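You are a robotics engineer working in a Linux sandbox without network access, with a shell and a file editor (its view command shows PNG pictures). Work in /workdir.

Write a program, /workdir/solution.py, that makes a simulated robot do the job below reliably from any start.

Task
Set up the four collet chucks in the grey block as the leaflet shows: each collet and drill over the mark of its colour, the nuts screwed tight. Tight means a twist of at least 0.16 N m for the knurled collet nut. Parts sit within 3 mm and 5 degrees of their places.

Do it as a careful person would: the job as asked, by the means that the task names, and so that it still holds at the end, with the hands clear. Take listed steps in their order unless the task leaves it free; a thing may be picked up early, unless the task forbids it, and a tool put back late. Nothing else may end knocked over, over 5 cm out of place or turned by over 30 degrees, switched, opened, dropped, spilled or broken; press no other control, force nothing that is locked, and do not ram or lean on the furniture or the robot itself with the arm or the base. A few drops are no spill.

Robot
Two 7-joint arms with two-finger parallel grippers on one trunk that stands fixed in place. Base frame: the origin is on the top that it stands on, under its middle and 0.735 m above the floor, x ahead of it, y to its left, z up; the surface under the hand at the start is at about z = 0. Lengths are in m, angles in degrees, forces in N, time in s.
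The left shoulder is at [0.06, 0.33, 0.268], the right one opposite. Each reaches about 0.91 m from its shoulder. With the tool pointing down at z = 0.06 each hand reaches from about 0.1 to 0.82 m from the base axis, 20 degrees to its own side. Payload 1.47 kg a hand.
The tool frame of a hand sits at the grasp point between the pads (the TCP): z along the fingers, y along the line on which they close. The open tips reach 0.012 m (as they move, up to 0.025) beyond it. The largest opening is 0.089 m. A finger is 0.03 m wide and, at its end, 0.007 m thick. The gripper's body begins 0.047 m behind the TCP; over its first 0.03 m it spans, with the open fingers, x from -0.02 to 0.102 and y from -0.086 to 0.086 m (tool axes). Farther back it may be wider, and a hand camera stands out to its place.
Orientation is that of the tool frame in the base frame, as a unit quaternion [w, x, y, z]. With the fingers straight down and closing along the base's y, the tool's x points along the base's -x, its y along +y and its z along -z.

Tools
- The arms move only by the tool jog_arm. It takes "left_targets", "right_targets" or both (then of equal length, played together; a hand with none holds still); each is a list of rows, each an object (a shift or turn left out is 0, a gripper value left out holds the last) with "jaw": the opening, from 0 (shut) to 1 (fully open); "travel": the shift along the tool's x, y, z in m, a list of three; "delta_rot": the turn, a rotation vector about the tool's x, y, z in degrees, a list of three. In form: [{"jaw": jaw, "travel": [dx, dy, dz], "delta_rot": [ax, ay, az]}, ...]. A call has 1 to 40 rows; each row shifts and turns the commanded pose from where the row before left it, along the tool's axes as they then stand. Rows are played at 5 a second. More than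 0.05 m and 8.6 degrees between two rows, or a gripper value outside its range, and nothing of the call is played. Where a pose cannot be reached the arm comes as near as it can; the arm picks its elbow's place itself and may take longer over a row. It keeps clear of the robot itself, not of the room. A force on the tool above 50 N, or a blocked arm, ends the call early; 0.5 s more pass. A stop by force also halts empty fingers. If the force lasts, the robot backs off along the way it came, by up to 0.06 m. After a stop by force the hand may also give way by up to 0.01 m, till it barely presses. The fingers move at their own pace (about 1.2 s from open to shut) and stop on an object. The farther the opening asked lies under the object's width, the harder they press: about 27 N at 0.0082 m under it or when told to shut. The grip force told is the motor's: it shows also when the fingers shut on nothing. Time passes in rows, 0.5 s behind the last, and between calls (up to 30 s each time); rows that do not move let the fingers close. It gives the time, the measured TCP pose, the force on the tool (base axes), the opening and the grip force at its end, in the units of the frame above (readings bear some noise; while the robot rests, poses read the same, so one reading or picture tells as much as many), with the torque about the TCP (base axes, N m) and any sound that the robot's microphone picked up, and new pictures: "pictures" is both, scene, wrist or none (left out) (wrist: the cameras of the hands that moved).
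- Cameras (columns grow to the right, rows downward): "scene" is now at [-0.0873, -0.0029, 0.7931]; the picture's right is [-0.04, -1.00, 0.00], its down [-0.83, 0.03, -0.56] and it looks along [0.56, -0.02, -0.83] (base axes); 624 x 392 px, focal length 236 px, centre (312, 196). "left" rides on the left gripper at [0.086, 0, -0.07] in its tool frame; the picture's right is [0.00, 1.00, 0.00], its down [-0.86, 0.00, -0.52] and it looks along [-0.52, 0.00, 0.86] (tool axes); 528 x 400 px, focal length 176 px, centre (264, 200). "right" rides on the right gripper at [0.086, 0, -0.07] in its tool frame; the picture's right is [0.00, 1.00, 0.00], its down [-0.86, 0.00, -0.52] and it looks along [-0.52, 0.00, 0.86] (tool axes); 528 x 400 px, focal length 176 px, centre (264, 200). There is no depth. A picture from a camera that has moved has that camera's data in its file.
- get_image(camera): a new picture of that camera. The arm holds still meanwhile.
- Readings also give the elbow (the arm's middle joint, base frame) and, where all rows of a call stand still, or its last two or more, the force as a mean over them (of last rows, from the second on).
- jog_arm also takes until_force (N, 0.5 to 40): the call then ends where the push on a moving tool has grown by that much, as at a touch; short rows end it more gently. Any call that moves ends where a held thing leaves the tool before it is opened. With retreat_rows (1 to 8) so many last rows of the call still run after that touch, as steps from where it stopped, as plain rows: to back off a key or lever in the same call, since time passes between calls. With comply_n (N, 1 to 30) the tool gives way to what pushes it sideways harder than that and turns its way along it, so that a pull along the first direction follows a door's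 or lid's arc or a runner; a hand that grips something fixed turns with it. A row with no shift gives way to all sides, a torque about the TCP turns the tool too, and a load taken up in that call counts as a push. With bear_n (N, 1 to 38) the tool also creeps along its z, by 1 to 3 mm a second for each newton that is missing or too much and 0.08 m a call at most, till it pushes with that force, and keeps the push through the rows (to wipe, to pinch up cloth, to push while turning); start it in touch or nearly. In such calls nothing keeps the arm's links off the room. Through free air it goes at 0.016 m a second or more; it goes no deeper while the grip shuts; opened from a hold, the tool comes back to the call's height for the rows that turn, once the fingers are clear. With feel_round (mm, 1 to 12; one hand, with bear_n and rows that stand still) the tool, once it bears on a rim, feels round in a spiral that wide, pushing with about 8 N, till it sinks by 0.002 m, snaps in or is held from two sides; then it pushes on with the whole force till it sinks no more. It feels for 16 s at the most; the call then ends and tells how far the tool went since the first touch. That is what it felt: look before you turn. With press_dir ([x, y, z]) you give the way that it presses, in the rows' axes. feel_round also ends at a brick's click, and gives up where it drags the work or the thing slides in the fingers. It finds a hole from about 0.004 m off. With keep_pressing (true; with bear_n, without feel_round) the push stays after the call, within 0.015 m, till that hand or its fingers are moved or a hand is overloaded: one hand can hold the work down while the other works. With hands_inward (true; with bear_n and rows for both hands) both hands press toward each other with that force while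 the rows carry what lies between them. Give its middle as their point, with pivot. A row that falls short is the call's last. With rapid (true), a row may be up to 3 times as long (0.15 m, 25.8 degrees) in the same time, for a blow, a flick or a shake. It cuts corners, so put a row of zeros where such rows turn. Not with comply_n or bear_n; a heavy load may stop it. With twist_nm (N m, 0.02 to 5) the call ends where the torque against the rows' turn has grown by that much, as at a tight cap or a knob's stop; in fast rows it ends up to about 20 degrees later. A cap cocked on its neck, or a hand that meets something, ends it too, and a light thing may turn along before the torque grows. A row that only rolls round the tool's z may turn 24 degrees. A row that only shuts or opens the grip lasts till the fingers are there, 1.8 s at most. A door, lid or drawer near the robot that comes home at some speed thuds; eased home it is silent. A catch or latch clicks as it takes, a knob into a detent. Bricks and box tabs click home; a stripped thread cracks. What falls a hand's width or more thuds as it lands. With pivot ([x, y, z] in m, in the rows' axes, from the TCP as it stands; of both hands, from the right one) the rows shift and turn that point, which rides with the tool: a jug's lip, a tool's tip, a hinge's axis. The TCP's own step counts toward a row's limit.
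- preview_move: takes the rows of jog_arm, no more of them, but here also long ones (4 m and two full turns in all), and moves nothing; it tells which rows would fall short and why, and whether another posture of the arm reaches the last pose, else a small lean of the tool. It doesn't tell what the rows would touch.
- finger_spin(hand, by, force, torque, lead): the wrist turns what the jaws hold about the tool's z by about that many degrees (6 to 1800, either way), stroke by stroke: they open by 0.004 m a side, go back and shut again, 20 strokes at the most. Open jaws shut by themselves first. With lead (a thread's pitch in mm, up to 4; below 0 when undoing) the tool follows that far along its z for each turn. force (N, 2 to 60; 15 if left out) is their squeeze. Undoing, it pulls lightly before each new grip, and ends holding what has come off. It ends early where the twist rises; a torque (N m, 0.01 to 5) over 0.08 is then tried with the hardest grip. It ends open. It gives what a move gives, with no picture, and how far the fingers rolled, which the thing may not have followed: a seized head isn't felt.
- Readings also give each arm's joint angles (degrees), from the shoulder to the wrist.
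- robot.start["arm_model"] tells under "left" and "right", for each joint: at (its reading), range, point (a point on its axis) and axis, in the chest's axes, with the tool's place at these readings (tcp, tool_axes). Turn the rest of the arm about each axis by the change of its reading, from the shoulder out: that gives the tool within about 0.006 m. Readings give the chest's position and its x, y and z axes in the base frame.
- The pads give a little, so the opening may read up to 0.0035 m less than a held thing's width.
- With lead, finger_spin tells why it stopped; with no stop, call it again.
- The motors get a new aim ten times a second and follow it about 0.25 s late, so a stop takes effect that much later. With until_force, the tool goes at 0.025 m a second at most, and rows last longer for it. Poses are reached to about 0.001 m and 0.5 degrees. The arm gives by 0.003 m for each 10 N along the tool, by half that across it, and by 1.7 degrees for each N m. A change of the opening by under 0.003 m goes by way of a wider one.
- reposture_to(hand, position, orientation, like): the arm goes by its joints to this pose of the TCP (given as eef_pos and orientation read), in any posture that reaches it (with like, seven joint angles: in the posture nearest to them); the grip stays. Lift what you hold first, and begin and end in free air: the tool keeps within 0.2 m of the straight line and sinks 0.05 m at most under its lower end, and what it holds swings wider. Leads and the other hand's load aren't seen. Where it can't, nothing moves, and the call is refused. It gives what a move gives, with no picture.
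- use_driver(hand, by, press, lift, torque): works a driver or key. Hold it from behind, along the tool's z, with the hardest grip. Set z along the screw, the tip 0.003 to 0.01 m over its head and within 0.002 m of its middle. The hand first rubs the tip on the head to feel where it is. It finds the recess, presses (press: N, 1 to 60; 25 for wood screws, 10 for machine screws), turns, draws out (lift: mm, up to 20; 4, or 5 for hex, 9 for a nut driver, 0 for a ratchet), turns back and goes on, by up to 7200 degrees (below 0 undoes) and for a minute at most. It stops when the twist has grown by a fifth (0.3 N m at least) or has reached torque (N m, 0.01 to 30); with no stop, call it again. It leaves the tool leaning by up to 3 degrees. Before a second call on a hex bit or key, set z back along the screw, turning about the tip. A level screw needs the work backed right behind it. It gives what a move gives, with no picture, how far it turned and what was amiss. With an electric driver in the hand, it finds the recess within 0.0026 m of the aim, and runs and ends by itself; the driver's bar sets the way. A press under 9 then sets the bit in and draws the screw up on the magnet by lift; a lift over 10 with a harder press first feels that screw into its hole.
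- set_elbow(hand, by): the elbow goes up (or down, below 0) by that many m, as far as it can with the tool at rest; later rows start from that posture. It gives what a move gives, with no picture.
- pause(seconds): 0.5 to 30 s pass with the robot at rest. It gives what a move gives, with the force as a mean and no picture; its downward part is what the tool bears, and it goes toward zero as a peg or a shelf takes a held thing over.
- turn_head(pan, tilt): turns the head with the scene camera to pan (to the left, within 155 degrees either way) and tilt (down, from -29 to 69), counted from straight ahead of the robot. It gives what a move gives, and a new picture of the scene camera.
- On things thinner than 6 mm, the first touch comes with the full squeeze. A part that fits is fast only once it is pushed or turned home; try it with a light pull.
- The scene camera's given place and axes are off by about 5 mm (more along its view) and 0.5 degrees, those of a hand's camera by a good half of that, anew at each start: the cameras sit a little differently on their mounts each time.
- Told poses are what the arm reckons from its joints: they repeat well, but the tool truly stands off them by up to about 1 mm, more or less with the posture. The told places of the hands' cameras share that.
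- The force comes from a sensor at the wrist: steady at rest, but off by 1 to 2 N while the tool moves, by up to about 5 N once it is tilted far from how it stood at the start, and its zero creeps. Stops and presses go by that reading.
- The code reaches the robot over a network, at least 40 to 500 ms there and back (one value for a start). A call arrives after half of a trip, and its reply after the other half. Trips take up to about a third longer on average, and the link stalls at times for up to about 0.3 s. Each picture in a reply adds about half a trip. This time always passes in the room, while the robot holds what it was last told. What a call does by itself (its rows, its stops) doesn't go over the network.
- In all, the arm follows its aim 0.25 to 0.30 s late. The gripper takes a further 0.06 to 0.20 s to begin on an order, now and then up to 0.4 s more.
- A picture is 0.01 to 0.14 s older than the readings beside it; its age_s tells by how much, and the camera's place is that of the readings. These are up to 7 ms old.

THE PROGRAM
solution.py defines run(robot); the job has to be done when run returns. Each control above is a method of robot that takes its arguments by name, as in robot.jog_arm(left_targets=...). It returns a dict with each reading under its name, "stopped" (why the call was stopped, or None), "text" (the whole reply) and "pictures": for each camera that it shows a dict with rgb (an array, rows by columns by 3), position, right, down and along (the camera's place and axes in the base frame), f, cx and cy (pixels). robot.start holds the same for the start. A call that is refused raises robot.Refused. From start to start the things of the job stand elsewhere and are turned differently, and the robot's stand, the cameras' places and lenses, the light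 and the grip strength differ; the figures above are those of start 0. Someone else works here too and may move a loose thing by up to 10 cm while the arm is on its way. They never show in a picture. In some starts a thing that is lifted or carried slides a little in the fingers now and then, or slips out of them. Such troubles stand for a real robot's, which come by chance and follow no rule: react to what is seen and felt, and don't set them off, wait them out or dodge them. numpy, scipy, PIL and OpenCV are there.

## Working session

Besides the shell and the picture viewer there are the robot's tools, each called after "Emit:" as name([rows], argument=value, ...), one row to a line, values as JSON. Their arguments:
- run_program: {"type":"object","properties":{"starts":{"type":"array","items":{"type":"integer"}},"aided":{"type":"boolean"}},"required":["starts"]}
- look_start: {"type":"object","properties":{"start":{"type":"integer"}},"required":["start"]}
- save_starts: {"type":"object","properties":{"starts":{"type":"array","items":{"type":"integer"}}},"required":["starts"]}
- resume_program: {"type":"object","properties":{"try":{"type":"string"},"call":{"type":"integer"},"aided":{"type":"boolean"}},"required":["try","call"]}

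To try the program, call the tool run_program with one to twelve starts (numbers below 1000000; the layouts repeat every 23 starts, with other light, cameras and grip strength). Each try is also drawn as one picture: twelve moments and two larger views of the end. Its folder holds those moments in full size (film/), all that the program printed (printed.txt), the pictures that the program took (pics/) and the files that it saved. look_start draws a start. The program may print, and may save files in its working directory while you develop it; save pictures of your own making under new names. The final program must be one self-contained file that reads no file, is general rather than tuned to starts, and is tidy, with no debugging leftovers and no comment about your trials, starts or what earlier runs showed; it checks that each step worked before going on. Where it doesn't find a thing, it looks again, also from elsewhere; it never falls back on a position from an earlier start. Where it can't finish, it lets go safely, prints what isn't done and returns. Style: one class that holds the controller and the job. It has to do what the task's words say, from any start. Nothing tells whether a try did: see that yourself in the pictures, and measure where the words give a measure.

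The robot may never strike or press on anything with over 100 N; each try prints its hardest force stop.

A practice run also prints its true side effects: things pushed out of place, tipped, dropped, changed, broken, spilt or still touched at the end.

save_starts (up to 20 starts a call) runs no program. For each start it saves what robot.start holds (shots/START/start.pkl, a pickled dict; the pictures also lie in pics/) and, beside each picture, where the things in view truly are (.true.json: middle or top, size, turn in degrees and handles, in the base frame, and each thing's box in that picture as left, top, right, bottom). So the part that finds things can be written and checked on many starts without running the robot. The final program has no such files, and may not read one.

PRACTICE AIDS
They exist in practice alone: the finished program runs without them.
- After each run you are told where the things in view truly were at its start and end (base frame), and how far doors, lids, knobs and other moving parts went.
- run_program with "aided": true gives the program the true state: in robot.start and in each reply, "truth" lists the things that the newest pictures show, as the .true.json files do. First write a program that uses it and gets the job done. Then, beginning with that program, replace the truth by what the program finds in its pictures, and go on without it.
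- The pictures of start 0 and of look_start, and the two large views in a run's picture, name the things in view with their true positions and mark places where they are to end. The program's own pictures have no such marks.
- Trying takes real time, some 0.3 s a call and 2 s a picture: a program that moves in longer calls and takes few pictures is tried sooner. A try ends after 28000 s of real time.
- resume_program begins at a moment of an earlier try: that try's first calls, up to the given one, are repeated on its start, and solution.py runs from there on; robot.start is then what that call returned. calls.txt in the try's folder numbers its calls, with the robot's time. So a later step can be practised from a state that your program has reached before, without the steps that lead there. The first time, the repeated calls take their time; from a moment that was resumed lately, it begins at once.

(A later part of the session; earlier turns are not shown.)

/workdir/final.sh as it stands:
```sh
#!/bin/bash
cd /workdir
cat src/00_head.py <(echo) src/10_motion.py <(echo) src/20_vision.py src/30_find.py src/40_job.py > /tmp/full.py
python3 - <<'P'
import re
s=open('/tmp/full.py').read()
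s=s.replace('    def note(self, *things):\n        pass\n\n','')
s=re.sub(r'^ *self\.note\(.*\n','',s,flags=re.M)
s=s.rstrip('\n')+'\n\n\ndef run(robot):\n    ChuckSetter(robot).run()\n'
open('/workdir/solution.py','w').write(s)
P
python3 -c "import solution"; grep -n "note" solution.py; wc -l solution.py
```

Emit:
run_program(starts=[0,1,2,7,10,13,15,21], aided=true)

```text
start 0: the program ran to its end; ended at 1593 s after 758 calls; force stops 0; side effects: none; picture: runs/061_start0/film.png
truly, at the start (base frame, m): collet chuck middle [0.496, -0.284, 0.048], turned -176.0 degrees; six millimetre collet middle [0.476, 0.22, 0.018], turned 105.0 degrees; six millimetre drill middle [0.377, 0.282, 0.05], turned 116.0 degrees; collet chuck middle [0.462, -0.207, 0.048], turned 134.0 degrees; eight millimetre collet middle [0.539, 0.255, 0.018], turned 128.0 degrees; eight millimetre drill middle [0.343, 0.351, 0.053], turned 116.0 degrees; collet chuck middle [0.422, -0.316, 0.048], turned -146.0 degrees; ten millimetre collet middle [0.537, 0.426, 0.018], turned 56.0 degrees; ten millimetre drill middle [0.394, 0.248, 0.056], turned 116.0 degrees; collet chuck middle [0.389, -0.24, 0.048], turned 79.0 degrees; twelve millimetre collet middle [0.536, 0.309, 0.018], turned 114.0 degrees; twelve millimetre drill middle [0.36, 0.317, 0.059], turned 116.0 degrees; knurled collet nut middle [0.538, -0.102, 0.012], turned 16.0 degrees; knurled collet nut middle [0.482, -0.032, 0.012], turned 26.0 degrees; knurled collet nut middle [0.543, 0.04, 0.012], turned -29.0 degrees; knurled collet nut middle [0.556, 0.148, 0.012], turned 22.0 degrees
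truly, at the end (base frame, m): collet chuck middle [0.41, 0.002, 0.049], turned -89.0 degrees; six millimetre collet middle [0.41, -0.072, 0.088], turned 27.0 degrees; six millimetre drill middle [0.41, -0.072, 0.115], turned 136.0 degrees; collet chuck middle [0.41, 0.153, 0.049], turned -90.0 degrees; eight millimetre collet middle [0.41, 0.003, 0.088], turned 158.0 degrees; eight millimetre drill middle [0.41, 0.003, 0.118], turned 5.0 degrees; collet chuck middle [0.41, -0.073, 0.049], turned -89.0 degrees; ten millimetre collet middle [0.41, 0.077, 0.088], turned 68.0 degrees; ten millimetre drill middle [0.41, 0.077, 0.121], turned -75.0 degrees; collet chuck middle [0.41, 0.077, 0.049], turned 89.0 degrees; twelve millimetre collet middle [0.409, 0.152, 0.088], turned 125.0 degrees; twelve millimetre drill middle [0.409, 0.152, 0.124], turned 127.0 degrees; knurled collet nut middle [0.41, -0.073, 0.098], turned 6.0 degrees; knurled collet nut middle [0.41, 0.002, 0.098], turned 16.0 degrees; knurled collet nut middle [0.41, 0.077, 0.098], turned -98.0 degrees; knurled collet nut middle [0.41, 0.153, 0.098], turned 33.0 degrees
[] []

start 1: the program ran to its end; ended at 2032 s after 758 calls; force stops 0; side effects: chuck on the floor; picture: runs/061_start1/film.png
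truly, at the start (base frame, m): collet chuck middle [0.493, -0.28, 0.048], turned 127.0 degrees; six millimetre collet middle [0.56, 0.243, 0.018], turned 80.0 degrees; six millimetre drill middle [0.341, 0.365, 0.05], turned 106.0 degrees; collet chuck middle [0.539, -0.21, 0.048], turned 77.0 degrees; eight millimetre collet middle [0.469, 0.41, 0.018], turned 91.0 degrees; eight millimetre drill middle [0.32, 0.438, 0.053], turned 106.0 degrees; collet chuck middle [0.426, -0.236, 0.048], turned 157.0 degrees; ten millimetre collet middle [0.546, 0.303, 0.018], turned 107.0 degrees; ten millimetre drill middle [0.351, 0.329, 0.056], turned 106.0 degrees; collet chuck middle [0.472, -0.166, 0.048], turned 22.0 degrees; twelve millimetre collet middle [0.37, 0.207, 0.018], turned 71.0 degrees; twelve millimetre drill middle [0.33, 0.402, 0.059], turned 106.0 degrees; knurled collet nut middle [0.484, -0.076, 0.012], turned 13.0 degrees; knurled collet nut middle [0.467, 0.012, 0.012], turned 23.0 degrees; knurled collet nut middle [0.549, 0.048, 0.012], turned -16.0 degrees; knurled collet nut middle [0.532, 0.121, 0.012], turned 34.0 degrees
truly, at the end (base frame, m): collet chuck middle [0.41, 0.003, 0.049], turned 90.0 degrees; six millimetre collet middle [0.56, 0.243, 0.018], turned 80.0 degrees; six millimetre drill middle [0.341, 0.365, 0.05], turned 106.0 degrees; eight millimetre collet middle [0.41, 0.003, 0.088], turned 105.0 degrees; eight millimetre drill middle [0.409, 0.003, 0.118], turned 136.0 degrees; collet chuck middle [0.41, 0.078, 0.049], turned 90.0 degrees; ten millimetre drill middle [0.409, 0.077, 0.121], turned 136.0 degrees; collet chuck middle [0.41, 0.153, 0.049], turned 91.0 degrees; twelve millimetre drill middle [0.409, 0.153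, 0.124], turned 136.0 degrees; knurled collet nut middle [0.484, -0.076, 0.012], turned 13.0 degrees; knurled collet nut middle [0.41, 0.003, 0.098], turned 23.0 degrees; knurled collet nut middle [0.41, 0.078, 0.098], turned -94.0 degrees; knurled collet nut middle [0.41, 0.153, 0.098], turned 44.0 degrees; chuck board middle [0.482, -0.223, 0.017], turned 57.0 degrees; drill block middle [0.335, 0.383, 0.016], turned 106.0 degrees; leaflet middle [0.235, -0.053, 0.133], turned 91.0 degrees
[] [('chuck', 'red'), ('collet', 'red'), ('drill', 'red'), ('nut', 'red')]

start 2: the program ran to its end; ended at 794 s after 432 calls; force stops 0; side effects: none; picture: runs/061_start2/film.png
truly, at the start (base frame, m): collet chuck middle [0.448, -0.313, 0.048], turned 155.0 degrees; six millimetre collet middle [0.461, 0.225, 0.018], turned 120.0 degrees; six millimetre drill middle [0.299, 0.341, 0.05], turned 101.0 degrees; collet chuck middle [0.455, -0.229, 0.048], turned 105.0 degrees; eight millimetre collet middle [0.489, 0.34, 0.018], turned 74.0 degrees; eight millimetre drill middle [0.284, 0.415, 0.053], turned 101.0 degrees; collet chuck middle [0.368, -0.306, 0.048], turned -175.0 degrees; ten millimetre collet middle [0.554, 0.374, 0.018], turned 71.0 degrees; ten millimetre drill middle [0.306, 0.304, 0.056], turned 101.0 degrees; collet chuck middle [0.375, -0.223, 0.048], turned 50.0 degrees; twelve millimetre collet middle [0.526, 0.29, 0.018], turned 81.0 degrees; twelve millimetre drill middle [0.291, 0.378, 0.059], turned 101.0 degrees; knurled collet nut middle [0.518, -0.071, 0.012], turned 6.0 degrees; knurled collet nut middle [0.527, -0.007, 0.012], turned 10.0 degrees; knurled collet nut middle [0.488, 0.082, 0.012], turned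 3.0 degrees; knurled collet nut middle [0.537, 0.184, 0.012], turned -28.0 degrees
truly, at the end (base frame, m): collet chuck middle [0.41, -0.072, 0.049], turned 90.0 degrees; six millimetre collet middle [0.41, -0.072, 0.088], turned 105.0 degrees; six millimetre drill middle [0.41, -0.072, 0.115], turned 162.0 degrees; collet chuck middle [0.41, 0.078, 0.049], turned 90.0 degrees; eight millimetre collet middle [0.41, 0.003, 0.088], turned 74.0 degrees; eight millimetre drill middle [0.41, 0.003, 0.118], turned 62.0 degrees; collet chuck middle [0.41, 0.003, 0.049], turned -90.0 degrees; ten millimetre collet middle [0.409, 0.078, 0.088], turned 80.0 degrees; ten millimetre drill middle [0.409, 0.078, 0.121], turned 110.0 degrees; collet chuck middle [0.41, 0.153, 0.049], turned 91.0 degrees; twelve millimetre collet middle [0.409, 0.153, 0.088], turned 91.0 degrees; twelve millimetre drill middle [0.409, 0.153, 0.124], turned 111.0 degrees; knurled collet nut middle [0.41, -0.072, 0.098], turned -4.0 degrees; knurled collet nut middle [0.41, 0.003, 0.098], turned -60.0 degrees; knurled collet nut middle [0.41, 0.078, 0.098], turned 14.0 degrees; knurled collet nut middle [0.41, 0.153, 0.098], turned -16.0 degrees
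[] []

start 7: the program ran to its end; ended at 816 s after 444 calls; force stops 0; side effects: none; picture: runs/061_start7/film.png
truly, at the start (base frame, m): collet chuck middle [0.433, -0.406, 0.048], turned -166.0 degrees; six millimetre collet middle [0.541, 0.094, 0.018], turned 95.0 degrees; six millimetre drill middle [0.371, 0.187, 0.05], turned 89.0 degrees; collet chuck middle [0.386, -0.337, 0.048], turned 144.0 degrees; eight millimetre collet middle [0.499, 0.149, 0.018], turned 101.0 degrees; eight millimetre drill middle [0.373, 0.263, 0.053], turned 89.0 degrees; collet chuck middle [0.366, -0.451, 0.048], turned -136.0 degrees; ten millimetre collet middle [0.507, 0.221, 0.018], turned 66.0 degrees; ten millimetre drill middle [0.37, 0.149, 0.056], turned 89.0 degrees; collet chuck middle [0.319, -0.381, 0.048], turned 89.0 degrees; twelve millimetre collet middle [0.434, 0.232, 0.018], turned 77.0 degrees; twelve millimetre drill middle [0.372, 0.225, 0.059], turned 89.0 degrees; knurled collet nut middle [0.531, -0.201, 0.012], turned 28.0 degrees; knurled collet nut middle [0.467, -0.085, 0.012], turned 22.0 degrees; knurled collet nut middle [0.552, -0.108, 0.012], turned 19.0 degrees; knurled collet nut middle [0.502, 0.002, 0.012], turned 28.0 degrees
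truly, at the end (base frame, m): collet chuck middle [0.41, -0.097, 0.049], turned -90.0 degrees; six millimetre collet middle [0.409, -0.172, 0.088], turned 105.0 degrees; six millimetre drill middle [0.409, -0.172, 0.115], turned 138.0 degrees; collet chuck middle [0.41, 0.052, 0.049], turned 90.0 degrees; eight millimetre collet middle [0.41, -0.097, 0.088], turned 106.0 degrees; eight millimetre drill middle [0.41, -0.098, 0.118], turned 138.0 degrees; collet chuck middle [0.41, -0.173, 0.049], turned -90.0 degrees; ten millimetre drill middle [0.41, -0.023, 0.121], turned 100.0 degrees; collet chuck middle [0.41, -0.023, 0.049], turned 88.0 degrees; twelve millimetre collet middle [0.41, 0.052, 0.088], turned 86.0 degrees; twelve millimetre drill middle [0.409, 0.052, 0.124], turned 58.0 degrees; knurled collet nut middle [0.41, -0.173, 0.098], turned 16.0 degrees; knurled collet nut middle [0.41, 0.052, 0.098], turned 10.0 degrees; knurled collet nut middle [0.41, -0.097, 0.098], turned 14.0 degrees; knurled collet nut middle [0.41, -0.023, 0.098], turned 16.0 degrees; chuck board middle [0.376, -0.394, 0.017], turned 124.0 degrees
[] []

start 10: the program ran to its end; ended at 869 s after 463 calls; force stops 0; side effects: none; picture: runs/061_start10/film.png
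truly, at the start (base frame, m): collet chuck middle [0.473, -0.323, 0.048], turned -175.0 degrees; six millimetre collet middle [0.523, 0.217, 0.018], turned 98.0 degrees; six millimetre drill middle [0.325, 0.3, 0.05], turned 86.0 degrees; collet chuck middle [0.437, -0.246, 0.048], turned 135.0 degrees; eight millimetre collet middle [0.49, 0.365, 0.018], turned 68.0 degrees; eight millimetre drill middle [0.331, 0.376, 0.053], turned 86.0 degrees; collet chuck middle [0.4, -0.356, 0.048], turned -145.0 degrees; ten millimetre collet middle [0.434, 0.411, 0.018], turned 83.0 degrees; ten millimetre drill middle [0.322, 0.262, 0.056], turned 86.0 degrees; collet chuck middle [0.365, -0.28, 0.048], turned 80.0 degrees; twelve millimetre collet middle [0.525, 0.264, 0.018], turned 113.0 degrees; twelve millimetre drill middle [0.328, 0.338, 0.059], turned 86.0 degrees; knurled collet nut middle [0.468, 0.032, 0.012], turned 9.0 degrees; knurled collet nut middle [0.547, 0.016, 0.012], turned 13.0 degrees; knurled collet nut middle [0.538, 0.083, 0.012], turned -23.0 degrees; knurled collet nut middle [0.483, 0.151, 0.012], turned 5.0 degrees
truly, at the end (base frame, m): collet chuck middle [0.41, 0.002, 0.049], turned -89.0 degrees; six millimetre collet middle [0.41, -0.072, 0.088], turned 148.0 degrees; six millimetre drill middle [0.41, -0.072, 0.115], turned 145.0 degrees; collet chuck middle [0.41, 0.153, 0.049], turned 90.0 degrees; eight millimetre collet middle [0.41, 0.002, 0.088], turned 76.0 degrees; eight millimetre drill middle [0.41, 0.002, 0.118], turned 136.0 degrees; collet chuck middle [0.41, -0.072, 0.049], turned -90.0 degrees; ten millimetre collet middle [0.411, 0.078, 0.088], turned 94.0 degrees; ten millimetre drill middle [0.411, 0.078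, 0.121], turned 94.0 degrees; collet chuck middle [0.41, 0.078, 0.049], turned 91.0 degrees; twelve millimetre drill middle [0.41, 0.152, 0.124], turned -102.0 degrees; knurled collet nut middle [0.41, 0.002, 0.098], turned 12.0 degrees; knurled collet nut middle [0.41, -0.072, 0.098], turned -47.0 degrees; knurled collet nut middle [0.41, 0.078, 0.098], turned -143.0 degrees; knurled collet nut middle [0.41, 0.153, 0.098], turned 15.0 degrees; chuck board middle [0.418, -0.301, 0.017], turned 115.0 degrees
[] []

start 13: the program ran to its end; ended at 2079 s after 1042 calls; force stops 0; side effects: drill on the floor; picture: runs/061_start13/film.png
truly, at the start (base frame, m): collet chuck middle [0.453, -0.356, 0.048], turned 137.0 degrees; six millimetre collet middle [0.502, 0.326, 0.018], turned 60.0 degrees; six millimetre drill middle [0.373, 0.29, 0.05], turned 86.0 degrees; collet chuck middle [0.486, -0.279, 0.048], turned 87.0 degrees; eight millimetre collet middle [0.503, 0.276, 0.018], turned 115.0 degrees; eight millimetre drill middle [0.379, 0.365, 0.053], turned 86.0 degrees; collet chuck middle [0.38, -0.324, 0.048], turned 167.0 degrees; ten millimetre collet middle [0.448, 0.438, 0.018], turned 118.0 degrees; ten millimetre drill middle [0.371, 0.252, 0.056], turned 86.0 degrees; collet chuck middle [0.413, -0.247, 0.048], turned 32.0 degrees; twelve millimetre collet middle [0.442, 0.272, 0.018], turned 77.0 degrees; twelve millimetre drill middle [0.376, 0.328, 0.059], turned 86.0 degrees; knurled collet nut middle [0.505, -0.064, 0.012], turned -16.0 degrees; knurled collet nut middle [0.54, 0.006, 0.012], turned -34.0 degrees; knurled collet nut middle [0.471, 0.036, 0.012], turned -7.0 degrees; knurled collet nut middle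 [0.53, 0.214, 0.012], turned -23.0 degrees
truly, at the end (base frame, m): collet chuck middle [0.41, 0.003, 0.049], turned 90.0 degrees; six millimetre collet middle [0.409, -0.073, 0.088], turned 105.0 degrees; six millimetre drill middle [0.409, -0.073, 0.115], turned 145.0 degrees; collet chuck middle [0.41, -0.072, 0.049], turned 90.0 degrees; eight millimetre collet middle [0.41, 0.003, 0.088], turned 125.0 degrees; collet chuck middle [0.41, 0.077, 0.049], turned -90.0 degrees; ten millimetre drill middle [0.409, 0.078, 0.121], turned 96.0 degrees; collet chuck middle [0.41, 0.152, 0.049], turned 90.0 degrees; twelve millimetre drill middle [0.41, 0.153, 0.124], turned -15.0 degrees; knurled collet nut middle [0.505, -0.064, 0.012], turned -16.0 degrees; knurled collet nut middle [0.41, -0.072, 0.098], turned -84.0 degrees; knurled collet nut middle [0.41, 0.077, 0.098], turned -8.0 degrees; knurled collet nut middle [0.41, 0.152, 0.098], turned 75.0 degrees; chuck board middle [0.433, -0.301, 0.017], turned 67.0 degrees; drill block middle [0.374, 0.309, 0.016], turned 86.0 degrees; leaflet middle [0.18, -0.049, 0.133], turned 90.0 degrees
[] [('drill', 'yellow'), ('nut', 'yellow')]

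start 15: the program ran to its end; ended at 1239 s after 684 calls; force stops 0; side effects: none; picture: runs/061_start15/film.png
truly, at the start (base frame, m): collet chuck middle [0.409, -0.411, 0.048], turned 139.0 degrees; six millimetre collet middle [0.562, 0.12, 0.018], turned 80.0 degrees; six millimetre drill middle [0.356, 0.18, 0.05], turned 82.0 degrees; collet chuck middle [0.439, -0.333, 0.048], turned 89.0 degrees; eight millimetre collet middle [0.423, 0.324, 0.018], turned 102.0 degrees; eight millimetre drill middle [0.366, 0.255, 0.053], turned 82.0 degrees; collet chuck middle [0.334, -0.383, 0.048], turned 169.0 degrees; ten millimetre collet middle [0.55, 0.289, 0.018], turned 94.0 degrees; ten millimetre drill middle [0.35, 0.142, 0.056], turned 82.0 degrees; collet chuck middle [0.365, -0.304, 0.048], turned 34.0 degrees; twelve millimetre collet middle [0.539, 0.204, 0.018], turned 103.0 degrees; twelve millimetre drill middle [0.361, 0.217, 0.059], turned 82.0 degrees; knurled collet nut middle [0.504, -0.167, 0.012], turned -23.0 degrees; knurled collet nut middle [0.534, -0.088, 0.012], turned 25.0 degrees; knurled collet nut middle [0.547, -0.021, 0.012], turned -3.0 degrees; knurled collet nut middle [0.48, 0.132, 0.012], turned -10.0 degrees
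truly, at the end (base frame, m): collet chuck middle [0.41, -0.172, 0.049], turned -90.0 degrees; six millimetre collet middle [0.41, -0.173, 0.088], turned 81.0 degrees; six millimetre drill middle [0.409, -0.173, 0.115], turned 132.0 degrees; collet chuck middle [0.41, -0.022, 0.049], turned 89.0 degrees; eight millimetre collet middle [0.41, -0.097, 0.088], turned 111.0 degrees; eight millimetre drill middle [0.41, -0.098, 0.118], turned 16.0 degrees; collet chuck middle [0.41, -0.098, 0.049], turned 89.0 degrees; ten millimetre collet middle [0.409, -0.022, 0.088], turned 107.0 degrees; ten millimetre drill middle [0.409, -0.022, 0.121], turned 92.0 degrees; collet chuck middle [0.41, 0.052, 0.049], turned 90.0 degrees; twelve millimetre collet middle [0.41, 0.052, 0.088], turned 108.0 degrees; twelve millimetre drill middle [0.41, 0.053, 0.124], turned 25.0 degrees; knurled collet nut middle [0.41, -0.172, 0.098], turned -10.0 degrees; knurled collet nut middle [0.41, -0.098, 0.098], turned 67.0 degrees; knurled collet nut middle [0.41, -0.022, 0.098], turned 73.0 degrees; knurled collet nut middle [0.41, 0.052, 0.098], turned 1.0 degrees
[] []

start 21: the program ran to its end; ended at 2391 s after 1031 calls; force stops 0; side effects: knurled nut on the floor; picture: runs/061_start21/film.png
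truly, at the start (base frame, m): collet chuck middle [0.497, -0.383, 0.048], turned 147.0 degrees; six millimetre collet middle [0.519, 0.137, 0.018], turned 111.0 degrees; six millimetre drill middle [0.348, 0.135, 0.05], turned 76.0 degrees; collet chuck middle [0.516, -0.301, 0.048], turned 97.0 degrees; eight millimetre collet middle [0.383, 0.306, 0.018], turned 93.0 degrees; eight millimetre drill middle [0.366, 0.209, 0.053], turned 76.0 degrees; collet chuck middle [0.419, -0.365, 0.048], turned 177.0 degrees; ten millimetre collet middle [0.443, 0.263, 0.018], turned 92.0 degrees; ten millimetre drill middle [0.338, 0.098, 0.056], turned 76.0 degrees; collet chuck middle [0.438, -0.283, 0.048], turned 42.0 degrees; twelve millimetre collet middle [0.503, 0.205, 0.018], turned 73.0 degrees; twelve millimetre drill middle [0.357, 0.172, 0.059], turned 76.0 degrees; knurled collet nut middle [0.508, -0.179, 0.012], turned 3.0 degrees; knurled collet nut middle [0.494, -0.108, 0.012], turned 0.0 degrees; knurled collet nut middle [0.556, -0.016, 0.012], turned -1.0 degrees; knurled collet nut middle [0.524, 0.056, 0.012], turned 28.0 degrees
truly, at the end (base frame, m): collet chuck middle [0.41, -0.172, 0.049], turned 89.0 degrees; six millimetre collet middle [0.41, -0.172, 0.088], turned 121.0 degrees; six millimetre drill middle [0.41, -0.172, 0.115], turned -104.0 degrees; collet chuck middle [0.41, -0.023, 0.049], turned 89.0 degrees; eight millimetre collet middle [0.41, -0.098, 0.088], turned 106.0 degrees; eight millimetre drill middle [0.409, -0.098, 0.118], turned 136.0 degrees; collet chuck middle [0.41, -0.098, 0.049], turned 90.0 degrees; ten millimetre drill middle [0.41, -0.023, 0.121], turned 22.0 degrees; collet chuck middle [0.41, 0.053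, 0.049], turned 90.0 degrees; twelve millimetre drill middle [0.41, 0.052, 0.124], turned 85.0 degrees; knurled collet nut middle [0.41, -0.098, 0.098], turned -7.0 degrees; knurled collet nut middle [0.41, -0.023, 0.098], turned -10.0 degrees; knurled collet nut middle [0.841, 0.233, -0.723], turned -127.0 degrees; knurled collet nut middle [0.41, 0.053, 0.098], turned -43.0 degrees; chuck board middle [0.468, -0.333, 0.017], turned 77.0 degrees; drill block middle [0.352, 0.154, 0.016], turned 76.0 degrees
[] [('nut', 'red')]
```

```bash
cd /workdir && grep -c DROP runs/061_*/log.txt; grep -n "leant\|NEAR" runs/061_*/log.txt | cut -c1-160; for s in 1 13 21; do echo == $s; grep "DROP\|TROUBLE\|put down\|thud\|dragged\|picked.*slant [^-0]\|picked.*slant -[3-9]" runs/061_start$s/log.txt | grep -v "not found" | cut -c1-190 | head -40; done
```

```text
runs/061_start0/log.txt:5
runs/061_start1/log.txt:1
runs/061_start10/log.txt:3
runs/061_start13/log.txt:4
runs/061_start15/log.txt:5
runs/061_start2/log.txt:2
runs/061_start21/log.txt:4
runs/061_start7/log.txt:1
== 1
  92  159.5    > jog_arm heard: thud
  93  164.3    > jog_arm heard: thud
  95  165.9 DROP chuck None [410.91, 77.65, 129.2] [([1.188, 0.037, -0.711], 69)]
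 104  179.5 TROUBLE RuntimeError: it does not sit in its seat ['set_all', 'bring', 'bring', 'bring', 'set_in', 'check_seat']
== 13
  91  157.6 TROUBLE RuntimeError: stopped in row 10 (right hand): the held thing left the tool; the commanded pose is now the measured one ['set_all', 'bring', 'bring', 'bring', 'set_in', 'i
 115  222.1 TROUBLE RuntimeError: stopped (right hand): the held thing left the tool; the commanded pose is now the measured one ['set_all', 'bring', 'bring', 'bring', 'set_in', 'insert', 'l
 142  292.0 picked chuck right [421.0, -241.0, 104.0, 73.0, 0.0] slant 8.44 32.0 [24.0, -14.6, -9.8, 142.4, -3.5, 52.2, 123.5]
 142  292.0 put down [545.0, -200.0, 75.0, 115.0, 8.0]
 202  409.1 dragged True chuck [418.0, -187.0, 19.0] [[460.0, 400.0, 230.0, 180.0, 0.0], [437.0, -154.0, 78.0, 240.0, 0.0]]
 225  457.8 picked chuck right [460.0, -164.0, 61.0, 163.0, 0.0] slant -90.72 19.6 [19.5, 1.5, 3.1, 133.5, -0.3, 45.0, 39.5]
 225  457.8 put down [520.0, -140.0, 11.0, 282.0, -1.0]
 258  515.9 picked chuck right [529.0, -183.0, 69.0, 282.0, 0.0] slant 8.02 32.0 [20.5, 10.6, -3.4, 120.3, 1.1, 48.9, -85.8]
 258  515.9 put down [520.0, -170.0, 76.0, 199.0, 8.0]
 343  662.5 DROP collet green [490.2, 200.5, 58.2] [([0.499, 0.28, 0.012], 82)]
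 343  662.5 TROUBLE RuntimeError: stopped: the held thing left the tool; the commanded pose is now the measured one ['set_all', 'bring', 'bring', 'bring', 'set_in', 'insert', 'line_up', 'tra
 367  706.8 picked collet left [500.0, 283.0, 12.0, 74.0, 42.0] slant -39.95 26.0 [-4.7, 24.9, -8.5, 116.2, 42.3, 69.8, -145.5]
 422  808.4    > jog_arm heard: thud, thud
 424  809.8 DROP drill yellow [489.5, 76.65, 141.9] [([0.434, 0.472, -0.731], 90)]
 424  809.8 TROUBLE RuntimeError: stopped: the held thing left the tool; the commanded pose is now the measured one ['set_all', 'bring', 'bring', 'bring', 'set_in', 'insert', 'line_up', 'tra
 468  896.8 TROUBLE RuntimeError: it is no longer where it was seen ['set_all', 'bring', 'bring', 'bring', 'pick', 'pick', 'pick', 'come_round']
 484  935.8 TROUBLE RuntimeError: it is no longer where it was seen ['set_all', 'bring', 'bring', 'bring', 'pick', 'pick', 'pick', 'come_round']
 500  974.0 TROUBLE RuntimeError: it is no longer where it was seen ['set_all', 'bring', 'bring', 'bring', 'pick', 'pick', 'pick', 'come_round']
 528 1024.2 DROP drill blue [490.5, 250.0, 142.0] [([0.485, 0.227, 0.006], 90)]
 528 1024.2 TROUBLE RuntimeError: stopped: the held thing left the tool; the commanded pose is now the measured one ['set_all', 'bring', 'bring', 'bring', 'set_in', 'insert', 'line_up', 'tra
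 551 1080.9 picked drill left [469.0, 250.0, 1.0, 125.0, 0.0] slant 90.67 11.5 [10.4, 6.4, 0.6, 139.7, -0.1, 33.9, -43.6]
 551 1080.9 put down [470.0, 280.0, 0.0, 253.0, 1.0]
 578 1132.3 picked drill left [477.0, 299.0, 12.0, 74.0, 51.0] slant -38.65 11.5 [-19.4, 28.0, 1.0, 115.5, 40.8, 75.9, -149.4]
 610 1187.8 TROUBLE RuntimeError: it is no longer where it was seen ['set_all', 'bring', 'bring', 'bring', 'pick', 'pick', 'pick', 'come_round']
 626 1218.8 TROUBLE RuntimeError: it is no longer where it was seen ['set_all', 'bring', 'bring', 'bring', 'pick', 'pick', 'pick', 'come_round']
 642 1251.3 TROUBLE RuntimeError: it is no longer where it was seen ['set_all', 'bring', 'bring', 'bring', 'pick', 'pick', 'pick', 'come_round']
 658 1281.0 TROUBLE RuntimeError: it is no longer where it was seen ['set_all', 'bring', 'bring', 'bring', 'pick', 'pick', 'pick', 'come_round']
 674 1311.6 TROUBLE RuntimeError: it is no longer where it was seen ['set_all', 'bring', 'bring', 'bring', 'pick', 'pick', 'pick', 'come_round']
 690 1346.2 TROUBLE RuntimeError: it is no longer where it was seen ['set_all', 'bring', 'bring', 'bring', 'pick', 'pick', 'pick', 'come_round']
 706 1379.0 TROUBLE RuntimeError: it is no longer where it was seen ['set_all', 'bring', 'bring', 'bring', 'pick', 'pick', 'pick', 'come_round']
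 749 1471.0 dragged True drill [404.0, 542.0, 2.0] [[377.0, 549.0, 40.0, 165.0, 0.0], [460.0, -320.0, 230.0, 180.0, 0.0]]
 764 1492.7 DROP nut None [489.52, 152.94, 161.05] [([0.492, 0.153, 0.012], 180)]
 764 1492.7 TROUBLE RuntimeError: stopped: the held thing left the tool; the commanded pose is now the measured one ['set_all', 'bring', 'bring', 'bring', 'set_in', 'insert', 'line_up', 'tra
 788 1543.5 picked nut left [493.0, 154.0, 13.0, 240.0, -36.0] slant 143.91 41.6 [5.7, 23.8, 0.9, 115.7, 37.2, 62.3, 42.5]
 788 1543.5 put down [520.0, 310.0, 20.0, 98.0, 54.0]
 815 1608.6 picked nut left [521.0, 311.0, 20.0, 278.0, 54.0] slant -37.5 40.5 [14.8, 35.0, 11.8, 104.5, -48.3, 84.7, 149.5]
 862 1712.2 TROUBLE RuntimeError: it is no longer where it was seen ['set_all', 'bring', 'bring', 'bring', 'pick', 'pick', 'pick', 'come_round']
 878 1743.6 TROUBLE RuntimeError: it is no longer where it was seen ['set_all', 'bring', 'bring', 'bring', 'pick', 'pick', 'pick', 'come_round']
 894 1780.6 TROUBLE RuntimeError: it is no longer where it was seen ['set_all', 'bring', 'bring', 'bring', 'pick', 'pick', 'pick', 'come_round']
 910 1811.9 TROUBLE RuntimeError: it is no longer where it was seen ['set_all', 'bring', 'bring', 'bring', 'pick', 'pick', 'pick', 'come_round']
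== 21
  81  148.4 DROP chuck None [437.8, -284.55, 105.1] []
  81  148.4 TROUBLE RuntimeError: stopped: the held thing left the tool; the commanded pose is now the measured one ['set_all', 'bring', 'bring', 'bring', 'pick', 'pick', 'pick', 'move']
 243  492.8 DROP drill red [489.85, -173.45, 142.6] [([0.46, -0.206, 0.003], 90)]
 243  492.8 TROUBLE RuntimeError: stopped: the held thing left the tool; the commanded pose is now the measured one ['set_all', 'bring', 'bring', 'bring', 'set_in', 'insert', 'line_up', 'tra
 269  549.7 picked drill right [467.0, -231.0, 2.0, 106.0, 6.0] slant 97.02 6.0 [12.5, 6.9, 3.5, 138.8, -11.4, 34.9, 99.3]
 269  549.7 put down [570.0, -181.0, 2.0, 116.0, 7.0]
 294  602.9 picked drill right [560.0, -158.0, 11.0, 294.0, 51.0] slant -38.41 6.0 [-4.7, 40.7, 4.9, 95.0, 43.5, 76.0, -137.9]
 335  690.0 DROP drill green [489.7, -23.25, 178.6] [([0.553, -0.042, 0.005], 90)]
 335  690.0 TROUBLE RuntimeError: stopped: the held thing left the tool; the commanded pose is now the measured one ['set_all', 'bring', 'bring', 'bring', 'set_in', 'insert', 'line_up', 'tra
 368  762.8 put down [570.0, -1.0, 9.0, 293.0, -27.0]
 401  830.6 picked drill right [528.0, -34.0, 5.0, 151.0, 15.0] slant 105.74 9.9 [37.8, 24.4, -1.4, 114.8, -22.2, 36.8, 83.2]
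 401  830.6 put down [570.0, -181.0, 6.0, 276.0, 16.0]
 428  887.6 picked drill right [569.0, -161.0, 13.0, 97.0, 54.0] slant -36.76 9.6 [42.2, 47.6, -5.4, 84.0, -40.2, 84.3, 138.6]
 485 1012.1    > jog_arm heard: thud
 486 1017.8    > jog_arm heard: thud
 488 1019.7 DROP nut None [410.3, -23.15, 205.5] []
 497 1034.2 TROUBLE RuntimeError: it does not sit in its seat ['set_all', 'bring', 'bring', 'bring', 'set_in', 'check_seat']
```

```bash
cd /workdir && awk '$1>=85 && $1<=290' runs/061_start13/log.txt | grep -v "sight nut\|sight collet\|sight drill\|blobs" | cut -c1-180
```

```text
  86  147.9 sight chuck None [0.0, -0.0, 0.0] 0.92 177.0 1.0 err [0.6, 0.6, -0.4] tilt 0 yaw 87.0
  88  151.0 sight chuck None [-0.1, 0.1, 0.0] 0.83 212.0 1.0 err [0.6, 0.7, -0.4] tilt 0 yaw 87.0
  90  154.9 picked chuck right [487.0, -278.0, 65.0, 190.0, 0.0] slant 0.18 30.8 [10.7, 0.3, -3.9, 134.2, 0.3, 45.4, -3.6]
  91  154.9    > jog_arm stopped in row 10 (right hand): the held thing left the tool; the commanded pose is now the measured one
  91  157.6 TROUBLE RuntimeError: stopped in row 10 (right hand): the held thing left the tool; the commanded pose is now the measured one ['set_all', 'bring', 'bring', 'bring', 's
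  93  160.8 == recovered v028
 104  174.3 spot chuck None [(0.76, 91), (0.7, 91), (0.7, 91), (0.44, 51), (0.38, 44), (0.34, 39)]
 104  174.3 stock 28.73 {} [('chuck', None, [464.0, -202.0, 19.0], [-0.95, 0.32, 0.0])]
 104  174.3 == bring chuck green v032
 109  212.2 sight chuck None [-0.2, 0.1, 0.0] 0.91 175.0 1.0 err [0.0, -0.3, -0.2] tilt 0 yaw 167.0
 111  215.2 sight chuck None [-0.2, 0.2, -0.1] 0.9 230.0 1.0 err [-0.1, -0.1, -0.3] tilt 0 yaw 167.0
 113  219.1 picked chuck right [380.0, -324.0, 65.0, 230.0, 0.0] slant 0.17 31.5 [2.1, -20.9, -1.1, 155.2, -0.5, 45.5, -48.7]
 115  221.2    > reposture_to stopped (right hand): the held thing left the tool; the commanded pose is now the measured one
 115  222.1 TROUBLE RuntimeError: stopped (right hand): the held thing left the tool; the commanded pose is now the measured one ['set_all', 'bring', 'bring', 'bring', 'set_in', 'i
 117  225.2 == recovered v034
 127  237.3 sight chuck None [-0.1, 0.0, 0.0] 0.85 176.67 1.0 err [0.6, 0.3, -0.1] tilt 0 yaw 137.0
 127  237.3 sight chuck None [-0.5, 0.0, -0.8] 0.75 104.67 1.0 err [-0.2, 0.2, -1.1] tilt 90 yaw 71.0
 127  237.3 spot chuck None [(0.82, 137), (0.81, 137), (0.31, 34), (0.29, 35), (0.28, 22), (0.27, 32)]
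 127  237.3 stock 34.87 {} [('chuck', None, [464.0, -202.0, 19.0], [-0.95, 0.32, 0.01]), ('chuck', None, [401.0, -306.0, 53.0], [0.29, 0.96, 0.01])]
 127  237.3 == bring chuck green v038
 135  279.9 sight chuck None [0.1, -0.9, -0.9] 0.85 144.0 1.0 err [0.8, -1.4, -1.6] tilt 90 yaw 163.0
 138  284.6 sight chuck None [0.2, -0.3, -0.0] 0.86 199.0 1.0 err [0.9, -1.6, -1.6] tilt 90 yaw 163.0
 142  292.0 wider [-2.98, -46.6, 0.01, 0.44, 1.04, -0.19] 0.66
 142  292.0 held chuck [-2.98, -46.6, 0.01, 0.44, 1.04, -0.19] 0.66
 142  292.0 picked chuck right [421.0, -241.0, 104.0, 73.0, 0.0] slant 8.44 32.0 [24.0, -14.6, -9.8, 142.4, -3.5, 52.2, 123.5]
 142  292.0 put down [545.0, -200.0, 75.0, 115.0, 8.0]
 158  322.6 sight chuck None [0.0, -0.2, 0.1] 0.84 84.67 1.0 err [-0.2, -0.1, -1.2] tilt 90 yaw 71.0
 158  322.6 sight chuck None [-0.3, 0.6, -0.1] 0.87 137.0 1.0 err [0.4, 0.4, -0.1] tilt 0 yaw -157.0
 158  322.6 stock 1.39 {} [('chuck', None, [464.0, -202.0, 19.0], [-0.95, 0.32, 0.0])]
 158  322.6 == bring chuck green v045
 163  331.4 sight chuck None [0.3, 0.0, 0.0] 0.86 172.0 1.0 err [0.7, 0.5, -0.0] tilt 0 yaw -157.0
 165  334.5 sight chuck None [-0.2, -0.1, 0.0] 0.92 252.0 1.0 err [0.5, 0.4, -0.0] tilt 0 yaw -157.0
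 167  338.1 picked chuck right [541.0, -194.0, 60.0, 160.0, 0.0] slant 0.04 30.8 [15.8, 12.9, -0.1, 118.9, 0.1, 48.1, 35.5]
 173  347.0 held chuck [-0.2, 0.18, -0.0, 0.09, -0.0, -0.14] 0.89
 175  354.0 lowered chuck green [0.0, 0.0] 0 6.07 [-0.6, -1.4, -2.4]
 177  356.8 == bring chuck yellow v048
 181  362.6 sight chuck None [-0.1, 0.0, 0.0] 0.9 174.0 1.0 err [0.5, 0.4, -0.1] tilt 0 yaw 137.0
 183  365.7 sight chuck None [0.0, 0.1, -0.1] 0.84 214.0 1.0 err [0.5, 0.5, -0.2] tilt 0 yaw 137.0
 185  369.3 picked chuck right [454.0, -356.0, 65.0, 210.0, 0.0] slant -0.25 30.8 [-3.0, -5.9, -0.7, 141.2, -0.1, 44.7, -33.6]
 190  378.0 held chuck [-0.8, 0.63, -0.02, -0.26, 0.0, -0.1] 0.92
 192  385.2 lowered chuck yellow [0.0, 0.0] 0 6.32 [-0.8, -1.2, -2.5]
 194  388.0 == bring chuck red v051
 200  403.6 drag [413.02, -195.21, 38.4, 240000.0, 0.0] 43.27 [-2.4, -2.0, 4.8]
 201  407.6 drag [437.02, -153.64, 38.4, 240000.0, 0.0] 43.27 [-1.8, -4.8, 6.9]
 202  409.1 dragged True chuck [418.0, -187.0, 19.0] [[460.0, 400.0, 230.0, 180.0, 0.0], [437.0, -154.0, 78.0, 240.0, 0.0]]
 212  422.0 spot chuck None [(0.77, 93), (0.77, 93), (0.72, 94), (0.72, 94), (0.42, 48), (0.38, 26)]
 212  422.0 stock 14.93 {} [('chuck', None, [482.0, -172.0, 19.0], [-0.95, 0.3, 0.0])]
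 212  422.0 == bring chuck red v055
 217  446.3 sight chuck None [-0.5, 0.7, -0.2] 0.85 151.0 1.0 err [-0.9, 0.7, -1.5] tilt 90 yaw 73.0
 220  450.7 sight chuck None [0.6, 0.2, 1.6] 0.84 185.0 1.0 err [-0.3, 0.7, -0.5] tilt 90 yaw 73.0
 225  457.8 wider [0.09, 0.03, -0.0, -2.03, -0.0, 0.03] 0.81
 225  457.8 held chuck [0.06, 0.05, 0.0, -0.68, -0.0, 0.06] 0.89
 225  457.8 picked chuck right [460.0, -164.0, 61.0, 163.0, 0.0] slant -90.72 19.6 [19.5, 1.5, 3.1, 133.5, -0.3, 45.0, 39.5]
 225  457.8 put down [520.0, -140.0, 11.0, 282.0, -1.0]
 244  490.8 sight chuck None [-0.5, 0.3, -0.7] 0.86 119.0 1.0 err [0.3, 0.2, -1.0] tilt 90 yaw -167.0
 244  490.8 stock 1.31 {} [('chuck', None, [515.0, -117.0, 19.0], [0.22, -0.98, 0.0])]
 244  490.8 == bring chuck red v062
 251  504.3 sight chuck None [-0.4, 0.9, -0.4] 0.94 159.0 1.0 err [-0.2, 1.1, -1.2] tilt 90 yaw -167.0
 254  508.6 sight chuck None [-0.0, 0.1, -0.3] 0.9 210.0 1.0 err [-0.3, 1.2, -1.3] tilt 90 yaw -167.0
 258  515.9 wider [-4.46, -46.15, -0.01, 0.42, 1.81, -0.13] 0.66
 258  515.9 held chuck [-4.46, -46.15, -0.01, 0.42, 1.81, -0.13] 0.66
 258  515.9 picked chuck right [529.0, -183.0, 69.0, 282.0, 0.0] slant 8.02 32.0 [20.5, 10.6, -3.4, 120.3, 1.1, 48.9, -85.8]
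 258  515.9 put down [520.0, -170.0, 76.0, 199.0, 8.0]
 274  543.2 sight chuck None [-1.0, -0.9, -0.1] 0.88 141.33 1.0 err [0.3, -0.2, -0.1] tilt 0 yaw 110.0
 274  543.2 stock 0.91 {} []
 274  543.2 == bring chuck red v069
 279  550.3 sight chuck None [0.3, 0.4, -0.0] 0.9 189.0 1.0 err [0.7, 0.2, -0.1] tilt 0 yaw 110.0
 282  554.4 sight chuck None [-0.3, -0.2, -0.0] 0.82 228.0 1.0 err [0.4, -0.0, -0.2] tilt 0 yaw 110.0
 284  557.9 picked chuck right [514.0, -172.0, 60.0, 200.0, 0.0] slant 0.05 31.5 [18.7, 9.7, 0.5, 123.2, 0.1, 47.2, -1.0]
 287  562.3 held chuck [0.21, 0.0, -0.03, -0.02, 0.0, 0.05] 0.9
 289  569.5 lowered chuck red [0.0, 0.0] 0 5.75 [-1.0, -1.5, -2.7]
```

```bash
cd /workdir && grep -h "> .*left the tool" runs/0[3-6]*/log.txt | awk '{print $4}' | sort | uniq -c; for r in 061_start2 061_start7 049_start4 043_start1035 043_start1036; do echo $r $(grep -c reposture runs/$r/calls.txt) $(wc -l < runs/$r/calls.txt); done; ./final.sh; python3 dev/lint.py; awk 'length>120' solution.py; grep -n "#" solution.py | cut -c1-160
```

```text
     32 jog_arm
      1 reposture_to
061_start2 65 432
061_start7 77 444
049_start4 106 754
043_start1035 50 714
043_start1036 52 718
1793 solution.py
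unused def __init__
19:# Measures of the robot.
31:# How the colours look in a picture: hue, its spread and least saturation; the mix of channels that brings each out.
39:# Measures of the block, in its own frame: y runs along the row of holes.
46:# Measures of the parts, from the foot up.
50:# The ways in which a part rests: its axis' angle from the vertical and the height of its foot.
53:# The heights at which fallen parts are looked for, and how far a part may be from the blob that it makes.
57:# Measures of the holders, the leaflet's stand and the table round the block.
63:# How standing parts are taken: the opening to come with, the hand's leans, and the fingertips' height over the foot.
69:# How the parts are set in, in the leaflet's order: the push, the room left under them on the way, and the height
70:# of the foot on the rim, deep enough to let go, and in its seat.
77:# The offsets with which a hole is felt for, and the turns with which a chuck's flats are.
83:# How the nuts are screwed down.
86:# The twist to aim for, and the least that two strokes in a row must take; the task asks for 0.16 N m.
295:    # ------------------------------------------------------------------ arms
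392:                    # The robot rounds the rows, so the aim is carried on from the rounded values.
433:    # ------------------------------------------------------------------ room for the hands
582:    # ------------------------------------------------------------------ pictures
746:    # ------------------------------------------------------------------ the block
825:    # ------------------------------------------------------------------ the other things
1110:        # A nut on its head shows fewer clear edges than one that stands right.
1250:    # ------------------------------------------------------------------ taking a part
1315:            # Pads that only reach its taper squeeze a collet out.
1394:            # A chuck is heavy enough to droop between the fingers.
1451:            # A missing part may only have been hidden, and still be where it was.
1491:    # ------------------------------------------------------------------ setting a part in
1686:    # ------------------------------------------------------------------ screwing
1758:    # ------------------------------------------------------------------ the job
```

```bash
cd /workdir && cp solution.py cand_062.py && rm -rf src_v11 && cp -r src src_v11 && grep -n "truth\|open(\|pickle\|time\.sleep" solution.py
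```

```text
(no output)
```

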